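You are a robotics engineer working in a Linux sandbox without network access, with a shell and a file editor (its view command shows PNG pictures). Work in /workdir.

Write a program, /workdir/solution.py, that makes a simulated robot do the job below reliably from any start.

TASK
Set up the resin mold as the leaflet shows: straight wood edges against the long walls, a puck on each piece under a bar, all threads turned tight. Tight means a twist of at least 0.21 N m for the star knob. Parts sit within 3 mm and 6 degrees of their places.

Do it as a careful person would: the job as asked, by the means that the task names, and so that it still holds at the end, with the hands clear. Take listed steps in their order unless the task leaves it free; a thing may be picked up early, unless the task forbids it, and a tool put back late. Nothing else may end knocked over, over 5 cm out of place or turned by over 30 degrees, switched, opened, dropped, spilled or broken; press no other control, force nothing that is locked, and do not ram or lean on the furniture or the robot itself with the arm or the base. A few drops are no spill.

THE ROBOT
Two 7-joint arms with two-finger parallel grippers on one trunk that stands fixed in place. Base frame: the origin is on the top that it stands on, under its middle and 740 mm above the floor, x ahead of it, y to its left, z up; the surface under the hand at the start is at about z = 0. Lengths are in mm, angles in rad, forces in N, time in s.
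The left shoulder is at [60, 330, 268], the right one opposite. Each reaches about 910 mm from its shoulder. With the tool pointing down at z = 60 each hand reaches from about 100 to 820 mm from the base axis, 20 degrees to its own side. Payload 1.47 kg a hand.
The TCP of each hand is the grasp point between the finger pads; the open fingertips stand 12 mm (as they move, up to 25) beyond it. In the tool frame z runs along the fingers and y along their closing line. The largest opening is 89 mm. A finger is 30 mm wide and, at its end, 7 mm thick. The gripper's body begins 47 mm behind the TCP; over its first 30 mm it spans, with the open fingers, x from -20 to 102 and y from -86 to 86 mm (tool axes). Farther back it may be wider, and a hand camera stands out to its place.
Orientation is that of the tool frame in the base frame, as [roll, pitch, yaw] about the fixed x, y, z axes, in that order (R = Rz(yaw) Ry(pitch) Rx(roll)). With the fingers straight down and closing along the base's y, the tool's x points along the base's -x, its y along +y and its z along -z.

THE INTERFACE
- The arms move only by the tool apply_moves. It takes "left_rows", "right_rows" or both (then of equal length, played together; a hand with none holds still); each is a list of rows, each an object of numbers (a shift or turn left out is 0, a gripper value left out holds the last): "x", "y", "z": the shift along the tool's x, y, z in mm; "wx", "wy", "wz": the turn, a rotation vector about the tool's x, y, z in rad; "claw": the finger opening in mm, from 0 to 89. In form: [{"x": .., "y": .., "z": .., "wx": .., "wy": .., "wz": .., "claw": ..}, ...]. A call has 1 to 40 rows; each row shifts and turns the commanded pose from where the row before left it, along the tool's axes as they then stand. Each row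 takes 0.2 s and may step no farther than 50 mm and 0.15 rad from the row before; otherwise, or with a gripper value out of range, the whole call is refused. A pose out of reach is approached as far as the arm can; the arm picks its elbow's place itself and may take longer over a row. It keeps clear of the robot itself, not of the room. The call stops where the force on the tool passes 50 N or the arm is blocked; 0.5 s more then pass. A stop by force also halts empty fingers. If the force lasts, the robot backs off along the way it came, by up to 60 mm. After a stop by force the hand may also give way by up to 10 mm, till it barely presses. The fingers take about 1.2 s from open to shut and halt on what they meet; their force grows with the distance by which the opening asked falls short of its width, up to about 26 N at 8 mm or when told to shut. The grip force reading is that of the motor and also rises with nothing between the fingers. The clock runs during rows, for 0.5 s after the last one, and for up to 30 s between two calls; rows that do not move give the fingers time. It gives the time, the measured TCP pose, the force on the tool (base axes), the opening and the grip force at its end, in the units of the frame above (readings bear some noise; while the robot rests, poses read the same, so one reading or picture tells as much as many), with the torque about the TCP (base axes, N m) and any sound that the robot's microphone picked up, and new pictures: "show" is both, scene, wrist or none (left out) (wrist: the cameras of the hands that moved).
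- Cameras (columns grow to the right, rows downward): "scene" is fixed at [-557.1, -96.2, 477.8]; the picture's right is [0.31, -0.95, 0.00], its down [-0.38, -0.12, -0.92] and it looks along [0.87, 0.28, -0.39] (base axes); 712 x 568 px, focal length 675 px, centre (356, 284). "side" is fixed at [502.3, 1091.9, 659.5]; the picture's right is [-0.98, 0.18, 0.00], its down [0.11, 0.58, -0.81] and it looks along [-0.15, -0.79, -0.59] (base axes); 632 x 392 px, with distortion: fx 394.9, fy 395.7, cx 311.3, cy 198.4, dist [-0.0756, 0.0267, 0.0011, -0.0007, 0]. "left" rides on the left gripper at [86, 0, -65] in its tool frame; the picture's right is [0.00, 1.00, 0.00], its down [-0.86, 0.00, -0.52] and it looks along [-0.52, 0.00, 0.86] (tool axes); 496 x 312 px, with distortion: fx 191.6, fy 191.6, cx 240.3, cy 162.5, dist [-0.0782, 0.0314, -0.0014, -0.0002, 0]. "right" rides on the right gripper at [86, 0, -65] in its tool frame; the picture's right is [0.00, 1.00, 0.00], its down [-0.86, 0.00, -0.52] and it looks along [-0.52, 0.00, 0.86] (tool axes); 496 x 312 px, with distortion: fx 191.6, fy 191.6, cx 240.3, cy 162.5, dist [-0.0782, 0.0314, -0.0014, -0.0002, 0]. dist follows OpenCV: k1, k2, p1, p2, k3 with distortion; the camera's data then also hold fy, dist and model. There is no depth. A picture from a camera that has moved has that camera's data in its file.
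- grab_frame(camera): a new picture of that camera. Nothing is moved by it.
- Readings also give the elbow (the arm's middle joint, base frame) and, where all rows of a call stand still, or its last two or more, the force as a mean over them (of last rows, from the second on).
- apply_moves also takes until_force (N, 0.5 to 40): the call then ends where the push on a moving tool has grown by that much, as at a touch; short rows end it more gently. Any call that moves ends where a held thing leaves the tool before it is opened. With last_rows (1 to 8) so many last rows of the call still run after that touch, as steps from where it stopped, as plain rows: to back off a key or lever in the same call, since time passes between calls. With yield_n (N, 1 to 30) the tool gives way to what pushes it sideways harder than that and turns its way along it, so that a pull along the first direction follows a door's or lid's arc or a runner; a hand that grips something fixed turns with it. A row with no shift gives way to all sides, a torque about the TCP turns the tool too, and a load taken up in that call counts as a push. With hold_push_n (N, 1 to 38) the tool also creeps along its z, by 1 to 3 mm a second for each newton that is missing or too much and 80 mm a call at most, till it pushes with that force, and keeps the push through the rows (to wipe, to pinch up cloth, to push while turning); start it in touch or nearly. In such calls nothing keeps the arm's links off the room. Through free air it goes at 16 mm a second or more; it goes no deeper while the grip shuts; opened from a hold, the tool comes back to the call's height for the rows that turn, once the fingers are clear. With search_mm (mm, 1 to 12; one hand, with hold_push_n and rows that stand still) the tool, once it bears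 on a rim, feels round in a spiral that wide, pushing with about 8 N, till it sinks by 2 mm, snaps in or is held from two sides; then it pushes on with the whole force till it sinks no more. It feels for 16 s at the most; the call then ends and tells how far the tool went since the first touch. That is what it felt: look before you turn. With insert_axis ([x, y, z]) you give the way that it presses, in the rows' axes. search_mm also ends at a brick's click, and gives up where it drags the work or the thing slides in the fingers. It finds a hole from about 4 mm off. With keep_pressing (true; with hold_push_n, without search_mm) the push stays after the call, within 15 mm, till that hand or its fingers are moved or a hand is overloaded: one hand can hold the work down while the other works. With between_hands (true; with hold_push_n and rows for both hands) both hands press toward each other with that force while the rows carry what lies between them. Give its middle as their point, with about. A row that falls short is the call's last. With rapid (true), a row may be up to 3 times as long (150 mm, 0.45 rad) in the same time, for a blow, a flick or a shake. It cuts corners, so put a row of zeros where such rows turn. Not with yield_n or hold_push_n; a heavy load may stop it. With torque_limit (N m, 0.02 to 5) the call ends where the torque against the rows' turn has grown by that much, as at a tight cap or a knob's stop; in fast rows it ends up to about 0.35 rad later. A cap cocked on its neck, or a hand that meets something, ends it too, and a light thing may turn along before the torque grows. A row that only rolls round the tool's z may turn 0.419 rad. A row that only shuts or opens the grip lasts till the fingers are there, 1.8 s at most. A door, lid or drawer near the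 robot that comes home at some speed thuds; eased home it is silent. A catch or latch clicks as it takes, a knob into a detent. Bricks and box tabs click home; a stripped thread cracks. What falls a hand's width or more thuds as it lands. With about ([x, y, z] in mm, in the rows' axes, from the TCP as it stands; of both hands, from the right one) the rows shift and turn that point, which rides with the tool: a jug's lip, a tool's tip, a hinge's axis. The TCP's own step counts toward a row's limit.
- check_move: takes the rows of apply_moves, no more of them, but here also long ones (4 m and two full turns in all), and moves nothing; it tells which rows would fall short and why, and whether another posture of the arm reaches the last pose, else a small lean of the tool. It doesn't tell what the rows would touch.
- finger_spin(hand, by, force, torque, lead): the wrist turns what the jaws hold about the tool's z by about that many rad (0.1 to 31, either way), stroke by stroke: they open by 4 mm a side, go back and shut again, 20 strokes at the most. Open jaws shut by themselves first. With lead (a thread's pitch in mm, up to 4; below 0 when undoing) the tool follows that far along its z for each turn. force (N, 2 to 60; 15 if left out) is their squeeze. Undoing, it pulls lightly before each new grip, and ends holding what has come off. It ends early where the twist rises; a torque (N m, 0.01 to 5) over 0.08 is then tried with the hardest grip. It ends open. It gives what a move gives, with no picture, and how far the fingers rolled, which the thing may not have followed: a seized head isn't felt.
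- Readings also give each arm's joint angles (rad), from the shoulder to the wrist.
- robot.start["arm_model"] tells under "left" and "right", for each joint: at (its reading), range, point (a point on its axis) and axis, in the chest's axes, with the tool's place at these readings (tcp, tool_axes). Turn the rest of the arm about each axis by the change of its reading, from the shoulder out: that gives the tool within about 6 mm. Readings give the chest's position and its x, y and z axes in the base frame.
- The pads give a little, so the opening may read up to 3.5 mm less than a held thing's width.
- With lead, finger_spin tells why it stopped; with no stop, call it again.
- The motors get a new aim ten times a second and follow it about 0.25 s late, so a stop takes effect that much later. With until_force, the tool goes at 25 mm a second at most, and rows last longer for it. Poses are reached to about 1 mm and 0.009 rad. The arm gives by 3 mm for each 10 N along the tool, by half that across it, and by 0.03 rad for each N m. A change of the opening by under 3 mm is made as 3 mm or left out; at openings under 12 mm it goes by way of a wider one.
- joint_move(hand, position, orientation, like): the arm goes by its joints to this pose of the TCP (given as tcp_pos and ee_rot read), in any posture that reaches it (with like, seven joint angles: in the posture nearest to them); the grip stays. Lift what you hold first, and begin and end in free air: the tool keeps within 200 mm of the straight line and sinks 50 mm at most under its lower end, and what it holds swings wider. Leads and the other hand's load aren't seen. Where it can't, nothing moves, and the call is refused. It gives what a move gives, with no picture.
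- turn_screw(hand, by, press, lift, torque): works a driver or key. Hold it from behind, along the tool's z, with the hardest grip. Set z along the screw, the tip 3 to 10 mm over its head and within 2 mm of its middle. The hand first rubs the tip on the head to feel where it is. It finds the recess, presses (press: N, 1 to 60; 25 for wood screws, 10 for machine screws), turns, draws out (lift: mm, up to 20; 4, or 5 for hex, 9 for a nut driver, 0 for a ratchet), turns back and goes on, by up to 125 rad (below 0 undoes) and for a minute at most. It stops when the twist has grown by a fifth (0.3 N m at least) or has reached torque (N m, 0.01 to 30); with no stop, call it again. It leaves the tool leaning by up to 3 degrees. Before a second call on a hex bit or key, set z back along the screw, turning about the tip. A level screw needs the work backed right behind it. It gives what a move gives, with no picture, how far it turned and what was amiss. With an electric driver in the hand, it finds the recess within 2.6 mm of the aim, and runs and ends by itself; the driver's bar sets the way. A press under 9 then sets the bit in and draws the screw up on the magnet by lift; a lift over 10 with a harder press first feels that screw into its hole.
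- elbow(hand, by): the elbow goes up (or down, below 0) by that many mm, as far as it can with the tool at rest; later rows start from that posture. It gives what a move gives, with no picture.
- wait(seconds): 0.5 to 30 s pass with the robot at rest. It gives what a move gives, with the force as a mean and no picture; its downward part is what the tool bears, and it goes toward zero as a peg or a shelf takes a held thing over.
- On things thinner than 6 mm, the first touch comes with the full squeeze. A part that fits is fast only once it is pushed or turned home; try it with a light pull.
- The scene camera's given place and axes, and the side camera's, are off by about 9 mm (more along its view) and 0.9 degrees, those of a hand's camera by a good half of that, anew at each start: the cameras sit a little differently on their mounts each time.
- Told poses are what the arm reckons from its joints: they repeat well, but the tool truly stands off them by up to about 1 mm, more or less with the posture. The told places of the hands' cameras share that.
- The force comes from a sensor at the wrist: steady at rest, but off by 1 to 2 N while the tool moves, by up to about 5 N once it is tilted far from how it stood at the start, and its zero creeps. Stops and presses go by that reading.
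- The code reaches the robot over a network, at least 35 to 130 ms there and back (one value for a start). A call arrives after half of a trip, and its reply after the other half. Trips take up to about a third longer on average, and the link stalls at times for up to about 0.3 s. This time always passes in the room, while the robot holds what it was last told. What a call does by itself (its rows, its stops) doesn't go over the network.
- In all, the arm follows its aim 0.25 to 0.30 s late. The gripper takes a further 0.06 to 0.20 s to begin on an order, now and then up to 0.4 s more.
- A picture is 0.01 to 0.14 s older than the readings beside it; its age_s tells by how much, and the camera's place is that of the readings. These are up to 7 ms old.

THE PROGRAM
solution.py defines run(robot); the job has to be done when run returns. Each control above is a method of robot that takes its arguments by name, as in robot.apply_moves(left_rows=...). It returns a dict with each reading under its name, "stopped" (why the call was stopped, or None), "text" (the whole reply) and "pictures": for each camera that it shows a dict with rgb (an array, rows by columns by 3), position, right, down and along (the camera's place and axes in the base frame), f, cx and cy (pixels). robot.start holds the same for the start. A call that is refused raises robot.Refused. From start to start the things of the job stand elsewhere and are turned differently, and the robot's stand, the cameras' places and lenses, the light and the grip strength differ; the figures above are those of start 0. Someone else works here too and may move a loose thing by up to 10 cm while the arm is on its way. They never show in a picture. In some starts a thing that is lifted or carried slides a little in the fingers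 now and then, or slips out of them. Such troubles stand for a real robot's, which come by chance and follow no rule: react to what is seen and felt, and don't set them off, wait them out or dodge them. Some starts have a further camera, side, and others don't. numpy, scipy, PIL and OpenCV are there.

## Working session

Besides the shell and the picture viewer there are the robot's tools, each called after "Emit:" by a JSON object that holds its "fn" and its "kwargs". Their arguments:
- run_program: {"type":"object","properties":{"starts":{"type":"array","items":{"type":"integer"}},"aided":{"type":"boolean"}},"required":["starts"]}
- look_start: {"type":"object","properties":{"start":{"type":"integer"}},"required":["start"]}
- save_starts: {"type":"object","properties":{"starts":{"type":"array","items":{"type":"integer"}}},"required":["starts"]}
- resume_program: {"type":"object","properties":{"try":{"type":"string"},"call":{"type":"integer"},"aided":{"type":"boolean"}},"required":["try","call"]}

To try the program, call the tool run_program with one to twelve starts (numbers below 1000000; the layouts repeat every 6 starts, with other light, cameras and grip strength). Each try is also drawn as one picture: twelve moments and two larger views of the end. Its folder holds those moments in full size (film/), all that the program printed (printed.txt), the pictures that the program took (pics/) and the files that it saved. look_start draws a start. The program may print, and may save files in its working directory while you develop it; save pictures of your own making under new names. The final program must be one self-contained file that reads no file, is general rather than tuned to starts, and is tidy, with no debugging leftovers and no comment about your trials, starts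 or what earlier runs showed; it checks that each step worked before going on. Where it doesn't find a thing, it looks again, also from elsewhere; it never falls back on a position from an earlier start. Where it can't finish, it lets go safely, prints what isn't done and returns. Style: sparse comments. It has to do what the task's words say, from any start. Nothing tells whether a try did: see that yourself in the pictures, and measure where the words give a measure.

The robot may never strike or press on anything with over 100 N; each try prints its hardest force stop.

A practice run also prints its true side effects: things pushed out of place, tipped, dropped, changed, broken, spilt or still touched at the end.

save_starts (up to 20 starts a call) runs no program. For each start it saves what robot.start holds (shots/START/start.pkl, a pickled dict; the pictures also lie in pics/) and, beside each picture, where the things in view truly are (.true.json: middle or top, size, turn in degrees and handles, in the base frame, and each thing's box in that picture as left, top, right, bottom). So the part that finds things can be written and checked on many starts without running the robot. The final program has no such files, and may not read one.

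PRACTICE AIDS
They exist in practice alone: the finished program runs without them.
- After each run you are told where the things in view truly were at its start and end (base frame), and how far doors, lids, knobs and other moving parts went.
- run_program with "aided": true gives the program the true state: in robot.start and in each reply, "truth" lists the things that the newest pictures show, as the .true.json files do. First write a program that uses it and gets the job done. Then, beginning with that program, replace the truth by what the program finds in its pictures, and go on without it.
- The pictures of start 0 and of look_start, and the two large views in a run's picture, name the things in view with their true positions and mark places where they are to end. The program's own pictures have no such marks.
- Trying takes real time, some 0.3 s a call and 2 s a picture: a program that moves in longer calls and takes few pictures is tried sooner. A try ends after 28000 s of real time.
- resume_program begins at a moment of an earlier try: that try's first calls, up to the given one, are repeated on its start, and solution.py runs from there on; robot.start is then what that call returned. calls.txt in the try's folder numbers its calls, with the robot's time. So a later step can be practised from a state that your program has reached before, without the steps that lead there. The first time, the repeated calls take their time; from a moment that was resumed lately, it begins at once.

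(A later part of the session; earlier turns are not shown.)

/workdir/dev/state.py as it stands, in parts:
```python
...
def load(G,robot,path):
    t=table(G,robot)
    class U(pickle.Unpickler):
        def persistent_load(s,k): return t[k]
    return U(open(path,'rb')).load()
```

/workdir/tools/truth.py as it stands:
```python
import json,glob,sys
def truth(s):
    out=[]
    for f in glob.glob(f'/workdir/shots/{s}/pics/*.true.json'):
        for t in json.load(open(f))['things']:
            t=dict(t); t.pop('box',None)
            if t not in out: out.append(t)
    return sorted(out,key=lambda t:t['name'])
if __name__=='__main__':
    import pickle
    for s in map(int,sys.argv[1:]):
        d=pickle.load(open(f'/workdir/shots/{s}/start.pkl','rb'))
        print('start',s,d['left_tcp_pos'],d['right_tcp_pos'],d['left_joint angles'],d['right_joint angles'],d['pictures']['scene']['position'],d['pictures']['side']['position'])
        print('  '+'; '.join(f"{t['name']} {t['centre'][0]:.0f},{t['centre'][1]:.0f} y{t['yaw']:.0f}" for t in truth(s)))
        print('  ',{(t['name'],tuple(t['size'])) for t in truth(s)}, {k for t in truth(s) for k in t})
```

```bash
cd /workdir/dev; cat fake.py p3.py state.py; python - <<'E'
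import pickle
D=pickle.load(open('/workdir/runs/022_start0/probe.pkl','rb'))
print([d['rep'] for d in D if '(row' not in d['rep']['text']][0])
E
```

```text
"""Offline stand-in robot: kinematics, crude contacts, flat rendering."""
import sys,pickle; sys.path.insert(0,'/workdir/tools'); sys.path.insert(0,'/workdir/dev')
from sol import *
from truth import truth
NAMES={'mold base':BASE,'long wall':LONG,'cross wall':CROSS,'walnut piece':WALNUT,'maple piece':MAPLE,'red puck':PUCK,'clamp bar':BAR}
COL={BASE:(205,200,188),LONG:(35,105,150),CROSS:(35,105,150),WALNUT:(92,58,36),MAPLE:(205,172,112),PUCK:(170,32,26),BAR:(185,182,175),KNOB:(42,40,40)}
def true_parts(T):
    out=[]
    for t in T:
        k=NAMES.get(t['name'])
        if k: out.append(Part(k,at(*t['centre'][:2],t['centre'][2]-t['size'][2]/2,np.radians(t['yaw']+(90 if k in(CROSS,BAR) else 0)))))
    return out
def overlap(a,b,gap):
    return min(b.kind.distance(apply(inv(b.pose)@a.pose,lifted(a.kind.points,3))).min(),a.kind.distance(apply(inv(a.pose)@b.pose,lifted(b.kind.points,3))).min())<gap
class Layout: pass
def layout(n):
    """n<6: the practice layouts; else random ones of the same family."""
    rng=np.random.default_rng(n); L=Layout(); src=n%6
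    P=true_parts(truth(src)); base=[p for p in P if p.kind is BASE][0]; P=[p for p in P if p is not base]
    th=np.radians(45 if src==3 else -45)   # direction of the room wall
    T0=at(*base.pose[:2,3],0,th-np.pi/2)
    if (base.pose[:2,1]@[np.cos(th),np.sin(th)])<0: base.pose=base.pose@at(yaw=np.pi)
    T=T0
    if n>=6:
        for _ in range(2000):
            th=np.radians(rng.choice([-45,45,-45,45,-30,30,0,-60,60])+rng.normal()*3); r=rng.uniform(380,520); a=rng.normal(-th*.5,.15)
            T=at(r*np.cos(a),r*np.sin(a),0,th-np.pi/2); S=apply(inv(T),np.array([[60,330,0],[60,-330,0],[0,0,0.]]))
            if S[:,1].max()<190 and S[:,1].min()>-470 and abs(S[:,0]).max()<720: break
        base.pose=T@at(yaw=rng.uniform(-.12,.12))
    L.table=T; L.base=base; S=apply(inv(T),np.array([[60,330,0],[60,-330,0],[0,0,0.]])); L.front=min(-380,S[:,1].min()-90); L.back=370
    L.leaflet=T@at(rng.uniform(-30,30),rng.uniform(160,185),0,rng.uniform(-.15,.15))
    L.junk=[(apply(T,np.array([x,y,0.])),r,h,c) for x,y,r,h,c in [(-690,300,42,225,(215,205,190)),(-590,305,42,215,(215,150,70)),(-420,320,24,45,(50,45,45)),(330,320,14,75,(190,175,60)),(390,320,20,70,(150,140,30)),(460,325,24,45,(45,40,55))]]
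    if src==3 and n<6: L.junk=[(p+(T[:3,0]*230 if i<2 else 0),r,h,c) for i,(p,r,h,c) in enumerate(L.junk)]
    L.junk=[j for j in L.junk if min(norm(j[0][:2]-s) for s in ([60,330],[60,-330]))>130]
    W=World([np.array([60,330,268.]),np.array([60,-330,268.])]); W.leaflet=L.leaflet
    def fits(p,others,gap=7):
        X=apply(p.pose,lifted(p.kind.points,5)); Y=apply(inv(T),X)
        return (W.stand_distance(X).min()>2 and W.leaflet_distance(X).min()>12 and not any(overlap(p,o,gap) for o in others+[base]) and min(norm(p.pose[:2,3]-s) for s in ([60,330],[60,-330]))<815
          and Y[:,1].min()>L.front+20 and all(norm(X[:,:2]-j[0][:2]).min()>j[1]+40 for j in L.junk) and BASE.distance(apply(inv(base.pose),X)).min()>15)
    def scatter(p,M,spread,turn):
        for i in range(3000):
            p.pose=at(*(rng.normal(size=2)*spread*(1+i/100)))@M@at(yaw=rng.normal()*turn)
            if fits(p,done): break
        done.append(p)
    done=[]
    if n>=6:
        for p in P: scatter(p,T@inv(T0)@p.pose@at(yaw=np.pi*(rng.random()<.2)),22,.15)
    else: done=P
    for x in (-110,-40,30,100): scatter(Part(KNOB,None),T@at(x,-155),15,1)
    L.parts=done; return L
class Fake:
    class Refused(Exception): pass
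    def __init__(s,n,trouble=0):
        s.rng=np.random.default_rng(n+999); s.L=layout(n); d=pickle.load(open(f'/workdir/shots/{n%52 if n<6 else 1+n%2}/start.pkl','rb')); s.t=0; s.n=0; s.hits={}; s.trouble=trouble
        s.C={h:Chain(d,h) for h in ('left','right')}; s.q={h:np.array(d[h+'_joint angles']) for h in s.C}; s.w={h:89. for h in s.C}; s.held={h:None for h in s.C}
        s.mount={h:s.rng.normal(size=6)*[3,3,6,.006,.006,.006] for h in s.C}; s.proto=d['pictures']['left']; s.npic=0
        if n>=6:
            for h,sg in (('left',1),('right',-1)):
                for _ in range(200):
                    p=s.L.table[:3,3]+[s.rng.normal()*50,sg*210+s.rng.normal()*50,s.rng.uniform(290,360)]; Q=s.C[h].postures(tool_pose(p,np.pi))
                    if len(Q) and apply(inv(s.L.table),p)[1]<220 and norm(p[:2]-s.C[h].shoulder[:2])>300: s.q[h]=Q[(abs(Q[:,2])+abs(Q[:,4])).argmin()]; break
        s.W=World([c.shoulder for c in s.C.values()]); s.W.leaflet=s.L.leaflet; s.W.base=s.L.base.pose; s.W.parts=s.L.parts; pass
        nrm=s.L.table[:2,1]; s.W.wall=np.r_[nrm,nrm@s.L.table[:2,3]+s.L.back+15]; s.W.clutter=np.full((2,2,2),999.)
        s.start=s.reply(); s.start.update(arm_model=d['arm_model'],pictures={h:s.render(h) for h in s.C}); s.start['chest position']=d['chest position']
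    def T(s,h): return s.C[h].pose(s.q[h])
    def reply(s,stopped=None,text=''):
        s.n+=1; r={'stopped':stopped,'text':text,'time_s':s.t,'pictures':{}}
        for h in s.C:
            T=s.T(h); r.update({h+'_tcp_pos':list(T[:3,3]+s.rng.normal(size=3)*.2),h+'_ee_rot':list(Rot.from_matrix(T[:3,:3]).as_euler('xyz')),h+'_wrist_force':[0,0,0],h+'_torque':[0,0,0],h+'_gripper_width':s.w[h],h+'_finger_force':26 if s.held[h] else 0,h+'_joint angles':list(s.q[h])})
        return r
    def carry(s,h):
        if s.held[h]: s.held[h][0].pose=s.T(h)@s.held[h][1]
    def check(s,h,why):
        c=s.C[h]; B=hand_balls(s.w[h]); C,r=c.balls(s.q[h][None],B); k=np.r_[c.link,np.full(len(B),6)]>0; C,r=C[0,k],r[k]
        skip=[s.held[h][0]] if s.held[h] else []; skip+=[p for p in s.L.parts if getattr(p,"placed",False) and p.kind in(WALNUT,MAPLE,KNOB)]
        o='left' if h=='right' else 'right'; D,q=s.C[o].balls(s.q[o][None],hand_balls(s.w[o]))
        for name,g in (('world',s.W.distance(C,skip)-r),('table',C[:,2]-r),('arm',(norm(C[:,None]-D[0])-q).min(1)-r),('junk',np.min([post_distance(C,*j[0][:2],j[1],j[2]) for j in s.L.junk],0)-r)):
            if g.min()<-.7: s.hits.setdefault((name,why,h),(s.n,round(g.min(),1),C[g.argmin()].round().tolist(),r[g.argmin()]))
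    def support(s,p):
        X=inv(s.L.base.pose)@p.pose
        if BASE.distance(X[:3,3]*[1,1,0])>0: return 0
        for k,slots in STEPS:
            if k is p.kind:
                for S in slots:
                    d=inv(S)@X
                    if norm(d[:2,3])<(25 if k in(WALNUT,MAPLE) else 4 if k is PUCK else 1.2): return getattr(p,"thread",71.5) if k is KNOB else S[2,3]
        return 55 if p.kind in(CROSS,WALNUT,MAPLE,PUCK) else 79
    def set_claw(s,h,w):
        T=s.T(h)
        if s.held[h] and w>s.w[h]+1:
            p=s.held[h][0]; s.held[h]=None; z=s.support(p)
            if p.pose[2,3]-z>3: s.hits[('drop',p.kind.name,h)]=(s.n,p.pose[2,3]-z)
            p.pose=at(*p.pose[:2,3],z,yaw_of(p.pose)); p.placed=z>0
        elif s.held[h]: return
        elif w<s.w[h]:
            for p in s.L.parts:
                X=np.concatenate([apply(inv(T)@p.pose,lifted(p.kind.points,z)) for z in (p.kind.height,p.kind.height-4)]); X=X[(abs(X[:,0])<15)&(abs(X[:,1])<s.w[h]/2+1)&(X[:,2]<reach_of_tips(s.w[h])+2)]
                if len(X)>2 and np.ptp(X[:,1])>w:
                    G=inv(T)@p.pose; a=(yaw_of(G)+np.pi/2)%np.pi-np.pi/2 if p.kind.ways else 0
                    s.held[h]=p,at(y=-(X[:,1].max()+X[:,1].min())/2)@at(yaw=-a)@G; s.w[h]=np.ptp(X[:,1])+(1.5 if p.kind is KNOB else -.5); s.carry(h); return
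        s.w[h]=w
    def shove(s,h):
        if s.held[h]: return
        B=hand_balls(s.w[h]); X=apply(s.T(h),B[:,:3])
        for p in s.L.parts:
            if getattr(p,"placed",False) and p.kind in(WALNUT,MAPLE):
                Y=apply(inv(p.pose),X); k=(abs(Y[:,0])<49)&(Y[:,2]<24)&(Y[:,1]>0)
                if k.any():
                    d=(Y[k,1]-B[k,3]-np.interp(Y[k,0],p.kind.outline[:1:-1,0],p.kind.outline[:1:-1,1])).min()
                    if d<0: p.pose=p.pose@at(y=d)
    def apply_moves(s,left_rows=None,right_rows=None,until_force=None,hold_push_n=None,show=None,**k):
        h='left' if left_rows else 'right'; rows=left_rows or right_rows; T=s.T(h); s.t+=.7
        if len(rows)>40: raise s.Refused('too many rows')
        if hold_push_n: rows=rows+[{'z':1}]*30
        for r in rows:
            v=np.array([r.get(a,0) for a in ('x','y','z','wx','wy','wz')],float); s.t+=.2
            if norm(v[:3])>50 or norm(v[3:])>(.15 if norm(v[:5]) else .419): raise s.Refused('row too long')
            T=T@twist(v); q0=s.q[h]; s.q[h]=s.C[h].follow(s.q[h],T); s.carry(h)
            if s.held[h] and s.held[h][0].kind is KNOB and v[5]>.2 and s.support(s.held[h][0])>60:
                p=s.held[h][0]; p.thread=s.support(p)-v[5]/6.283; p.pose[2,3]=p.thread; s.held[h]=p,inv(s.T(h))@p.pose
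                if p.thread<65: return s.reply('torque')
            if 'claw' in r: s.set_claw(h,r['claw']); s.t+=.8
            s.shove(h); s.check(h,'rows')
            if s.C[h].slack(s.q[h])<0: s.hits[('limit',h)]=s.n
            if s.held[h]:
                p=s.held[h][0]; d=s.support(p)-p.pose[2,3]
                if d>1.5 and (T[:3,:3]@v[:3])[2]<-.05:
                    s.q[h]=s.C[h].follow(s.q[h],at(z=d-.5)@T); s.carry(h)
                    if not(until_force or hold_push_n): s.hits[('ram',p.kind.name)]=s.n
                    return s.reply(None if hold_push_n else 'force')
        r=s.reply()
        if show: r['pictures']=s.grab_frame(h)['pictures']
        return r
    def joint_move(s,hand,position,orientation,like):
        q0=s.q[hand]; s.t+=1+abs(np.subtract(like,q0)).max()*1.3
        for q in np.linspace(q0,like,20): s.q[hand]=q; s.check(hand,'joint')
        s.carry(hand); return s.reply()
    def wait(s,seconds): s.t+=seconds; return s.reply()
    def finger_spin(s,hand,by,force=15,torque=None,lead=0):
        s.t+=abs(by); T=s.T(hand); K=[p for p in s.L.parts if p.kind is KNOB and norm(p.pose[:2,3]-T[:2,3])<4]; s.held[hand]=None; s.w[hand]=38.
        if not K: return s.reply(None,'no stop')
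        d=min(by/6.283*lead,K[0].pose[2,3]-65); K[0].placed=True; K[0].pose=at(z=-d)@K[0].pose; s.q[hand]=s.C[hand].follow(s.q[hand],at(z=-d)@T)
        return s.reply('the twist at the wrist rose to the torque asked for' if K[0].pose[2,3]<65.01 else None,'')
    def grab_frame(s,camera): s.npic+=1; return {'pictures':{camera:s.render(camera)},'stopped':None}
    def render(s,h):
        told=s.T(h)@CAMERA; cam=told@twist(s.mount[h]); eye=cam[:3,3]; p=s.proto; v=View.__new__(View); v.lens=[p['f'],p['cx'],p['cy']]+list(p['dist'][:4]); im=np.zeros((624,992,3),np.uint8); im[:]=(105,62,40); Ci=inv(cam)
        def poly(P,col):
            if not (apply(Ci,P)[:,2]>5).any(): return
            X=apply(Ci,P)
            for n in ((1,0,1.7),(-1,0,1.7),(0,1,1.1),(0,-1,1.1)):
                d=X@n
                if (d>=0).all(): continue
                if (d<=0).all(): return
                Y=[]
                for i in range(len(X)):
                    j=(i+1)%len(X)
                    if d[i]>=0: Y.append(X[i])
                    if (d[i]>=0)!=(d[j]>=0): Y.append(X[i]+(X[j]-X[i])*d[i]/(d[i]-d[j]))
                X=np.array(Y)
            x=X/np.maximum(X[:,2:],1e-6); y=np.roll(x,-1,0); m=1+int(norm(x-y).max()*12); x=(x[:,None]+(y-x)[:,None]*(np.arange(m)/m)[:,None]).reshape(-1,3)
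            cv2.fillPoly(im,[np.int32((v.project(x,np.eye(4))*2+.5)*16)],[float(c) for c in col],cv2.LINE_8,4)
        def prism(T,O,z0,z1,col,bores=None):
            e=apply(inv(T),eye); A,B=O,np.roll(O,-1,0); N=unit(B-A)[:,::-1]*[1,-1]
            for i in sorted(np.nonzero(((e[:2]-A)*N).sum(1)>0)[0],key=lambda i:-norm(e[:2]-(A[i]+B[i])/2)):
                poly(apply(T,np.array([[*A[i],z0],[*B[i],z0],[*B[i],z1],[*A[i],z1]])),np.array(col)*(.7+.1*N[i,0]))
            poly(apply(T,lifted(O,z1 if e[2]>z1 else z0)),col)
            if bores is not None:
                for b in bores.reshape(-1,16,2): poly(apply(T,lifted(b,z1)),np.array(col)*.35)
        L=s.L; poly(apply(L.table,np.array([[-2000,L.back+15,-740],[2000,L.back+15,-740],[2000,L.back+15,1500],[-2000,L.back+15,1500.]])),(190,185,170))
        poly(apply(L.table,np.array([[-820,L.front,0],[820,L.front,0],[820,L.back,0],[-820,L.back,0.]])),(112,140,108))
        poly(apply(L.leaflet,np.array([[-180,0,1],[180,0,1],[180,210,1],[-180,210,1.]])),(170,165,150)); prism(L.base.pose,BASE.outline,0,15,COL[BASE])
        jobs=[]
        def add(c,f,*a,layer=0): jobs.append((-layer,norm(c[:2]-eye[:2]),len(jobs),f,a))
        held=[x[0] for x in s.held.values() if x]
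        for q in L.parts:
            c=apply(q.pose,np.clip(apply(inv(q.pose),eye)*[1,1,0],[*-q.kind.half,0],[*q.kind.half,0]))
            add(c,prism,q.pose,q.kind.outline,q.kind.foot,q.kind.height,COL[q.kind],q.kind.bores,layer=6 if q in held else {BAR:2,KNOB:4}.get(q.kind,0)*getattr(q,"placed",False))
        walls=[q for q in L.parts if getattr(q,"placed",False) and q.kind is LONG]
        for x,y in STUDS: add(apply(L.base.pose,np.array([x,y,0.])),prism,L.base.pose@at(x,y),circle(3,10),65 if any(getattr(q,"placed",False) and q.kind is BAR and (inv(L.base.pose)@q.pose)[0,3]*x>0 for q in L.parts) else 55 if any((inv(L.base.pose)@q.pose)[1,3]*y>0 for q in walls) else 15,79,(150,148,142),layer=3)
        for c,r,hh,col in L.junk+[(np.array([60,330,0.]),63,10,(220,218,210)),(np.array([60,-330,0.]),63,10,(220,218,210)),(np.zeros(3),45,85,(110,108,104))]: add(c,prism,at(*c),circle(r,14),0,hh,col,layer=hh>100)
        for c,r,z0,z1,col in [((60,330),46,10,330,(220,218,210)),((60,-330),46,10,330,(220,218,210)),((-5,0),15,105,900,(50,52,62))]: add(np.array(c),prism,at(*c),circle(r,14),z0,z1,col,layer=5)
        add(np.zeros(2),prism,at(-20),rectangle(180,54),85,105,(35,35,42),layer=4.5)
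        add(L.leaflet[:3,3],poly,apply(L.leaflet,np.array([[-212,0,0],[212,0,0],[212,140,262],[-212,140,262.]])),(200,192,175),layer=.5)
        for j in sorted(jobs,key=lambda j:j[:3],reverse=True): j[3](*j[4])
        for sg in (1,-1): prism(s.T(h)@frame(DOWN,(0,sg*(s.w[h]/2+4),reach_of_tips(s.w[h]))),rectangle(30,7),0,60,(22,22,20))
        im=cv2.GaussianBlur(cv2.resize(im,(496,312),interpolation=cv2.INTER_AREA),(0,0),.6)+s.rng.normal(size=(312,496,3))*1.5
        return dict(p,rgb=np.uint8(im.clip(0,255)),position=told[:3,3],right=told[:3,0],down=told[:3,1],along=told[:3,2])
    def score(s):
        bad=[]
        for k,slots in STEPS:
            for S in slots:
                e=min(norm((inv(s.L.base.pose@S)@p.pose)[:3,3]) for p in s.L.parts if p.kind is k)
                if e>2.8: bad.append((k.name,round(e,1)))
        return bad
def sheet(views,name,cols=4,scale=1):
    ims=[np.uint8(v.rgb if hasattr(v,'rgb') else v) for v in views]; ims+=[0*ims[0]]*(-len(ims)%cols)
    cv2.imwrite(f'/workdir/view/{name}.png',cv2.resize(np.vstack([np.hstack(ims[i:i+cols]) for i in range(0,len(ims),cols)]),None,fx=scale,fy=scale,interpolation=cv2.INTER_AREA)[...,::-1])
from data import *
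import time,traceback,sol,state
def say(*a):
    if a[0] in ('trouble',) or (VERB and a[0] not in('held','base','off','left','stroke','free z','left at','push','spin','long wall','cross wall','star knob')): print(" ",*[x.round(1).tolist() if isinstance(x,np.ndarray) else x for x in a])
VERB='-v' in sys.argv
if '-vv' in sys.argv: say=lambda *a: print(' ',*[x.round(1).tolist() if isinstance(x,np.ndarray) else x for x in a])
sol.log=say
orig=Arm.route
def route(self,goal):
    t=time.time(); out=orig(self,goal)
    if not out and not job.world.surveying:
        ends=np.array([self.q,goal])
        print('FAIL',self.name,self.q.round(2),goal.round(2),self.pose[:3,3].round(),self.chain.pose(goal)[:3,3].round(),'other',self.other.pose[:3,3].round(),self.gaps(ends,True,True).round().tolist(),self.held and self.held.kind.name,round(time.time()-t,1))
    return out
og=Job.go
def go(self,arm,goal,later=(),retreat=True):
    try: return og(self,arm,goal,later,retreat)
    except Trouble:
        if not job.world.surveying: job.goal=arm.name,goal,later; state.dump(job,vars(sol),f'fail{n}.pkl')
        raise
Job.go=go
oa=Job.advance
def adv(self,kind,slots):
    self.robot.proto=dict(self.robot.proto); L=self.robot; r,self.robot=self.robot,None
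    for a in self.arms: a.robot=None
    import copy
    class Box: pass
    b=Box(); b.robot=None; b.views=[]; v,self.views=self.views,[]
    t=state.table(vars(sol),0); ids={id(x):k for k,x in t.items() if k!='robot'}
    class P(pickle.Pickler):
        def persistent_id(s,o): return ids.get(id(o))
    with open(f'snap/{n}_{r.n}.pkl','wb') as f: P(f).dump((self,r))
    self.views=v; self.robot=r
    for a in self.arms: a.robot=r
    return oa(self,kind,slots)
Job.advance=adv
def begin(a):
    if '_' not in a:
        R=Fake(int(a)); job=Job(R); return R,job
    job,R=state.load(vars(sol),None,f'snap/{a}.pkl'); job.robot=R
    for x in job.arms: x.robot=R
    return R,job
for a in [a for a in sys.argv[1:] if a[0]!='-']:
    t=time.time(); n=int(a.split('_')[0]); R,job=begin(a); fails=0
    try:
        if job.world.base is None: job.survey()
        for kind,slots in STEPS:
            while job.open_slots(slots):
                try: job.advance(kind,job.open_slots(slots))
                except Trouble as e:
                    say('trouble',e,R.n); fails+=1
                    if '-1' in sys.argv: sheet(job.views[-6:],f'f{n}',3,.9)
                    if fails>3 or job.active.held or '-1' in sys.argv: raise
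                    job.recover()
    except Trouble as e: print('TROUBLE',e)
    except Exception: traceback.print_exc()
    print(n,'t',round(R.t),'calls',R.n,'pics',R.npic,'cpu',round(time.time()-t),'bad',len(R.score()),'hits',R.hits)
import pickle
def table(G,robot):
    t={k:v for k,v in G.items() if (isinstance(v,type) and v.__module__==G['__name__']) or type(v).__name__=='Kind'}
    t['robot']=robot
    for i,(k,slots) in enumerate(G['STEPS']):
        for j,s in enumerate(slots): t[f's{i}{j}']=s
    return t
def dump(job,G,path):
    ids={id(v):k for k,v in table(G,job.robot).items()}
    class P(pickle.Pickler):
        def persistent_id(s,o): return ids.get(id(o))
    views,job.views=job.views,[]
    with open(path,'wb') as f: P(f).dump(job)
    job.views=views
def load(G,robot,path):
    t=table(G,robot)
    class U(pickle.Unpickler):
        def persistent_load(s,k): return t[k]
    return U(open(path,'rb')).load()
{'stopped': None, 'text': 'every row is in reach', 'every row is in reach': ''}
```

```bash
cd /workdir; wc -l src/*.py dev/*.py tools/*.py
```

```text
   180 src/m1_geo.py
   131 src/m2_kin.py
   273 src/m3_vision.py
   103 src/m4_world.py
   292 src/m5_arm.py
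   544 src/m6_job.py
    19 dev/an_probe.py
    24 dev/an_probe2.py
    21 dev/an_probe3.py
    28 dev/an_probe4.py
    68 dev/cal0.py
    32 dev/data.py
   197 dev/fake.py
    28 dev/geo0.py
    31 dev/geo1.py
    40 dev/geo2.py
     8 dev/head.py
   100 dev/kin.py
    16 dev/kin0.py
    36 dev/mini.py
    27 dev/mini2.py
    26 dev/ov.py
    17 dev/ov2.py
     6 dev/p1.py
    16 dev/p2.py
    57 dev/p3.py
    15 dev/q.py
    42 dev/rec.py
    30 dev/room.py
  1523 dev/sol.py
    19 dev/state.py
     6 dev/t1.py
    10 dev/t2.py
    35 dev/t3.py
    15 dev/t4.py
    18 dev/t_bevel.py
    15 dev/t_kin.py
    14 dev/t_puck.py
    11 dev/t_puck2.py
     8 dev/x_ins.py
    21 dev/x_knob.py
    11 dev/x_lift.py
    30 dev/x_probe.py
    24 dev/x_run.py
     7 dev/x_survey.py
     6 tools/build.py
    11 tools/grid.py
    17 tools/mont.py
    12 tools/pics.py
    18 tools/stats.py
    15 tools/truth.py
  4253 total
```

```bash
cd /workdir; cat src/m1_geo.py src/m2_kin.py
```

```text
"""Sets up the resin mold: walls, wood, pucks, bars and star knobs. Lengths in mm."""
import itertools
import re
from functools import reduce

import cv2
import numpy as np
from scipy import ndimage
from scipy.sparse.csgraph import dijkstra
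from scipy.spatial.transform import Rotation as Rot


class Trouble(Exception):
    """A step did not work out and may be tried again."""


def log(*a):
    pass


# ---------------------------------------------------------------- geometry

def norm(v):
    return np.sqrt(np.einsum("...i,...i", v, v))


def unit(v):
    return v / np.maximum(norm(v), 1e-9)[..., None]


def rz(a):
    c, s, o = np.cos(a), np.sin(a), np.zeros_like(a, float)
    return np.stack([c, -s, o, s, c, o, o, o, o + 1], -1).reshape(np.shape(a) + (3, 3))


def ry(a):
    c, s, o = np.cos(a), np.sin(a), np.zeros_like(a, float)
    return np.stack([c, o, s, o, o + 1, o, -s, o, c], -1).reshape(np.shape(a) + (3, 3))


def frame(R, p=(0, 0, 0)):
    T = np.eye(4)
    T[:3, :3], T[:3, 3] = R, p
    return T


def at(x=0.0, y=0.0, z=0.0, yaw=0.0):
    return frame(rz(yaw), (x, y, z))


def twist(v):
    return frame(Rot.from_rotvec(v[3:]).as_matrix(), v[:3])


def inv(T):
    return frame(T[:3, :3].T, -T[:3, :3].T @ T[:3, 3])


def apply(T, P):
    return P @ T[:3, :3].T + T[:3, 3]


def between(A, B):
    D = inv(A) @ B
    return np.r_[D[:3, 3], Rot.from_matrix(D[:3, :3]).as_rotvec()]


def yaw_of(T):
    return np.arctan2(T[1, 0], T[0, 0])


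def lifted(P, z):
    return np.concatenate([P, np.full(P.shape[:-1] + (1,), float(z))], -1)


def beyond(*excess):
    """Signed distance from a solid, given how far points lie outside it in each direction."""
    return np.sqrt(sum(np.maximum(d, 0) ** 2 for d in excess)) + np.minimum(reduce(np.maximum, excess), 0)


def box_distance(P, half, height):
    return beyond(abs(P[..., 0]) - half[0], abs(P[..., 1]) - half[1], abs(P[..., 2] - height / 2) - height / 2)


def post_distance(P, x, y, radius, top):
    return beyond(np.sqrt((P[..., 0] - x) ** 2 + (P[..., 1] - y) ** 2) - radius, P[..., 2] - top)


def ball_gaps(C, r, D, s):
    """Clearance of each ball (C, r) from the balls (D, s), for many postures."""
    square = norm(C)[:, None] ** 2 + norm(D)[..., None] ** 2 - 2 * D @ C.swapaxes(1, 2)
    return (np.sqrt(abs(square)) - s[:, None]).min(1) - r


def grid(low, high, cell):
    return np.stack(np.meshgrid(*[np.arange(a, b, cell) for a, b in zip(low, high)], indexing="ij"), -1)


def rectangle(length, width):
    return np.array([[-1, -1], [1, -1], [1, 1], [-1, 1]]) * [length / 2, width / 2]


def circle(radius, count=24):
    a = np.linspace(0, 2 * np.pi, count, endpoint=False)
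    return radius * np.c_[np.cos(a), np.sin(a)]


def rim(polygon, step):
    """Points along a counterclockwise polygon and their outward normals."""
    points, normals = [], []
    for a, b in zip(polygon, np.roll(polygon, -1, 0)):
        count = max(1, int(norm(b - a) / step))
        for t in (np.arange(count) + 1) / (count + 1):
            points.append(a + t * (b - a))
            normals.append(unit(b - a)[::-1] * [1, -1])
    return np.array(points), np.array(normals)


# ---------------------------------------------------------------- the kit

class Kind:
    def __init__(self, name, colour, outline, height, ways, holes=(), bore=3.6, foot=0, bevel=0.0):
        self.name, self.colour, self.outline, self.height, self.bevel = name, colour, outline, height, bevel
        self.ways = ways  # orientations that look alike; 0 for round parts
        self.foot = foot  # height at which the outline begins
        self.half = abs(outline).max(0)
        self.points, self.normals = rim(outline, 2 if self.half[1] < 30 else 3)
        self.bores = np.array([p + (x, 0) for x in holes for p in circle(bore, 16)]).reshape(-1, 2)
        self.bore_normals = np.tile(-circle(1, 16), (len(holes), 1))
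        cells = grid(0.8 - self.half, self.half, 1.5 if self.half[1] < 30 else 10).reshape(-1, 2)
        depth, turned = (np.array([cv2.pointPolygonTest(np.float32(outline), p, True) for p in (s * cells).tolist()])
                         for s in (1, -1))
        self.inside = cells[depth > 2]
        self.notches = cells[(depth < -1) & (turned > 1.5)]

    def turns(self):
        count = self.ways or 12
        return [at(yaw=2 * np.pi * i / count) for i in range(count)]

    def distance(self, P):
        if self.ways:
            return box_distance(P, self.half, self.height)
        return beyond(norm(P[..., :2]) - self.half[0], abs(P[..., 2] - self.height / 2) - self.height / 2)


def grooved_wall():
    notches = [[(x + 6.5, 10), (x + 6.5, 5), (x - 6.5, 5), (x - 6.5, 10)] for x in (112, 0, -112)]
    return np.array([(-128, -10), (128, -10), (128, 10), *sum(notches, []), (-128, 10)], float)


def live_edge(widths):
    x = np.r_[-49, np.arange(-45, 46, 5), 49]
    y = np.r_[widths[0], widths, widths[-1]] - 20.5
    return np.array([(-49, -20.5), (49, -20.5), *zip(x[::-1], y[::-1])])


BASE = Kind("base", "white", rectangle(280, 180), 14.5, 2)
LONG = Kind("long wall", "blue", grooved_wall(), 40, 1, (-56, 56))
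CROSS = Kind("cross wall", "blue", rectangle(124, 12), 40, 2)
WALNUT = Kind("walnut piece", "brown", live_edge(
    [31.4, 30.4, 30.3, 31, 31.8, 32.2, 32.3, 32.7, 34, 36.6, 39.2, 40.4, 40.5, 39.9, 39.2, 39, 39, 38.1, 36.5]), 24, 1)
MAPLE = Kind("maple piece", "tan", live_edge(
    [32.8, 34, 36, 38.5, 40.4, 40.8, 40.5, 39.6, 39.2, 39.2, 38.8, 37.4, 35.5, 33, 31.4, 30.6, 31.2, 31.8, 32.4]), 24, 1)
PUCK = Kind("puck", "red", circle(12.5), 16, 0)
BAR = Kind("clamp bar", "white", rectangle(168, 24), 10, 2, (-68, 68))
KNOB = Kind("star knob", "black", circle(14.6), 20, 0, (0,), bore=3.0, foot=8)

STUDS = [(x, y) for x in (-56, 56) for y in (-68, 68)]
STUD_TOP = 79

# The leaflet's steps: each kind and its places on the base, whose +y points to the leaflet.
STEPS = [
    (LONG, [at(0, 68, 15, np.pi), at(0, -68, 15)]),
    (CROSS, [at(x, 0, 15, np.pi / 2) for x in (0, -112, 112)]),
    (WALNUT, [at(x, -37.5, 15) for x in (-56, 56)]),
    (MAPLE, [at(x, 37.5, 15, np.pi) for x in (-56, 56)]),
    (PUCK, [at(x, y, 39) for x in (-56, 56) for y in (-40, 40)]),
    (BAR, [at(x, 0, 55, np.pi / 2) for x in (-56, 56)]),
    (KNOB, [at(x, y, 65) for x, y in STUDS]),
]


# ---------------------------------------------------------------- the robot's shape

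UPPER = np.array([52.5, 0, 293.0])
FORE = np.array([-77.5, 0, 342.5])
HAND = np.array([-76.0, 0, 246.8])
FLIP = np.diag([-1.0, -1.0, 1.0])
DOWN = np.diag([1.0, -1.0, -1.0])
CAMERA = frame(ry(-0.543) @ rz(np.pi / 2), (85.7, 0, -65.2))
OPEN = 89.0

# Capsules of the left arm: link, both ends, radius.
LINKS = [
    (0, (0, 0, -110), (0, 20, 0), 46), (1, (0, -72, 0), (0, -72, 95), 46), (1, (0, -36, 105), (0, 0, 115), 46),
    (1, (0, 0, 150), (0, 0, 220), 45), (2, (-30, -8, -40), (0, -20, 0), 45), (3, (0, 55, 0), (-77.5, 35, 70), 44),
    (3, (-77.5, 0, 100), (-77.5, 0, 170), 42), (4, (0, 20, -140), (0, 40, -110), 36),
    (4, (0, 40, -75), (0, 40, 0), 35), (5, (0, -25, 0), (-76, 0, 0), 43), (5, (-76, 0, 35), (-76, 0, 100), 41)]


def reach_of_tips(opening):
    return np.sqrt(54.7 ** 2 - (opening / 2 - 9.5) ** 2) - 30


def hand_balls(opening):
    """The gripper as balls (x, y, z, radius) in the tool frame."""
    tip, y = reach_of_tips(opening), opening / 2
    side = [(x, y + 3.5, tip - z, 3.5) for x in np.linspace(-12, 12, 5) for z in (3, 9, 16, 24, 33, 42)]
    side += [(x, y + r, tip - z, r) for x in (-3, 3) for z, r in ((17, 6), (24, 6), (32, 6), (43, 7.5), (58, 13))]
    side += [(x, 37 + 0.81 * y, tip - z, 12) for x in (-6, 6) for z in (68, 80)]
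    side += [(0, 45, -88, 18), (0, 24, -68, 24), (0, 16, -100, 33), (0, 12, -130, 35)]
    side += [(-46, 9, z, 17) for z in (-91, -109)]
    middle = [(0, 0, -68, 24), (91, 0, -81, 25), (60, 0, -105, 10)]
    return np.vstack([side, np.array(side) * [1, -1, 1, 1], middle])


class Chain:
    def __init__(self, start, hand):
        model = start["arm_model"][hand]
        self.shoulder = np.add(model["point"][0], start["chest position"])
        self.range = np.array(model["range"])
        up = np.sign(model["axis"][0][2])
        self.sign = np.array([up, 1, up, 1, up, 1, up])
        balls = [(link, p * [1, -up, 1], r) for link, a, b, r in LINKS
                 for p in np.linspace(a, b, 2 + int(norm(np.subtract(a, b)) / 45))]
        self.link, self.centre, self.radius = map(np.array, zip(*balls))

    def frames(self, q):
        q = np.asarray(q) * self.sign
        R, axes = np.eye(3), []
        for j in range(7):
            R = R @ (ry if j % 2 else rz)(q[..., j])
            axes.append(R)
        elbow = self.shoulder + axes[2] @ UPPER
        wrist = elbow + axes[3] @ FORE
        return axes, elbow, wrist, wrist + axes[5] @ HAND, R @ FLIP

    def pose(self, q):
        p, R = self.frames(q)[3:]
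        return frame(R, p)

    def balls(self, Q, hand):
        """Centres and radii of the balls of the arm and of the given hand, for many postures."""
        axes, elbow, wrist, p, R = self.frames(Q)
        origins = [0 * elbow + self.shoulder, elbow, wrist]
        parts = [origins[k // 2][:, None] + self.centre[self.link == k] @ axes[k].swapaxes(1, 2) for k in range(6)]
        parts.append(p[:, None] + hand[:, :3] @ R.swapaxes(1, 2))
        return np.concatenate(parts, 1), np.r_[self.radius, hand[:, 3]]

    def postures(self, T, count=120):
        """The postures that reach a tool pose, sampled over the last joint."""
        q7 = np.linspace(-2.85, 2.85, count)
        R6 = T[:3, :3] @ FLIP @ rz(-q7)
        reach = T[:3, 3] - R6 @ HAND - self.shoulder
        l1, l2 = norm(UPPER), norm(FORE)
        bend = (norm(reach) ** 2 - l1 ** 2 - l2 ** 2) / (2 * l1 * l2)
        keep = abs(bend) < 0.985
        q7, R6, u = q7[keep], R6[keep], unit(reach[keep])
        q4 = np.arccos(bend[keep]) + np.arctan2(UPPER[0], UPPER[2]) - np.arctan2(FORE[0], FORE[2])
        w = unit(UPPER + ry(q4) @ FORE)
        fore = ry(q4)[..., 2]
        along = (fore * w).sum(-1)
        across = fore - along[:, None] * w
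        lean = (R6[..., 1] * u).sum(-1)
        e1 = R6[..., 1] - lean[:, None] * u
        cos = -along * lean / np.maximum(norm(across) * norm(e1), 1e-9)
        e1, across = unit(e1), unit(across)
        found = []
        for side in (1, -1):
            n = cos[:, None] * e1 + side * np.sqrt(np.clip(1 - cos ** 2, 0, 1))[:, None] * np.cross(u, e1)
            R3 = np.stack([u, n, np.cross(u, n)], -1) @ np.stack([w, across, np.cross(w, across)], -2)
            M = (R3 @ ry(q4)).swapaxes(1, 2) @ R6
            q5, q6 = np.arctan2(-M[:, 0, 1], M[:, 1, 1]), np.arctan2(-M[:, 2, 0], M[:, 2, 2])
            for s in (1, -1):
                q1 = np.arctan2(s * R3[:, 1, 2], s * R3[:, 0, 2])
                q2 = s * np.arccos(np.clip(R3[:, 2, 2], -1, 1))
                q3 = np.arctan2(s * R3[:, 2, 1], -s * R3[:, 2, 0])
                found.append((np.stack([q1, q2, q3, q4, q5, q6, q7], -1) * self.sign)[abs(cos) <= 1])
        Q = np.concatenate(found)
        return Q[(self.slack(Q) > 0.2) & (abs(Q[:, 2]) < 1.9) & (abs(Q[:, 4]) < 1.9)]

    def folded(self, radius, z):
        """The plain posture with the tool straight down, so far ahead of the shoulder and so high."""
        wrist = np.array([radius + HAND[0], z + HAND[2] - self.shoulder[2]])
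        l1, l2 = norm(UPPER), norm(FORE)
        bend = np.arccos((wrist @ wrist - l1 ** 2 - l2 ** 2) / (2 * l1 * l2))
        q2 = np.arctan2(*wrist) - np.arctan2(l2 * np.sin(bend), l1 + l2 * np.cos(bend)) - np.arctan2(*UPPER[::2])
        q4 = bend + np.arctan2(*UPPER[::2]) - np.arctan2(*FORE[::2])
        return np.array([0, q2, 0, q4, 0, np.pi - q2 - q4, 0])

    def slack(self, q):
        return np.minimum(q - self.range[:, 0], self.range[:, 1] - q).min(-1)

    def jacobian(self, q):
        axes, elbow, wrist, p, R = self.frames(q)
        pivots = [self.shoulder] * 3 + [elbow, wrist, wrist, p]
        columns = []
        for j in range(7):
            axis = axes[j][..., 1 if j % 2 else 2] * self.sign[j]
            columns.append(np.concatenate([np.cross(axis, p - pivots[j]) / 300, axis], -1))
        return np.stack(columns, -1), p, R

    def follow(self, q, T):
        """The posture that a short straight move to T leads to."""
        for _ in range(3):
            J, p, R = self.jacobian(q)
            turn = Rot.from_matrix(T[:3, :3] @ R.swapaxes(-1, -2)).as_rotvec()
            error = np.concatenate([(T[:3, 3] - p) / 300, turn], -1)
            Jt = J.swapaxes(-1, -2)
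            q = q + (Jt @ np.linalg.solve(J @ Jt + 1e-4 * np.eye(6), error[..., None]))[..., 0]
        return q
```

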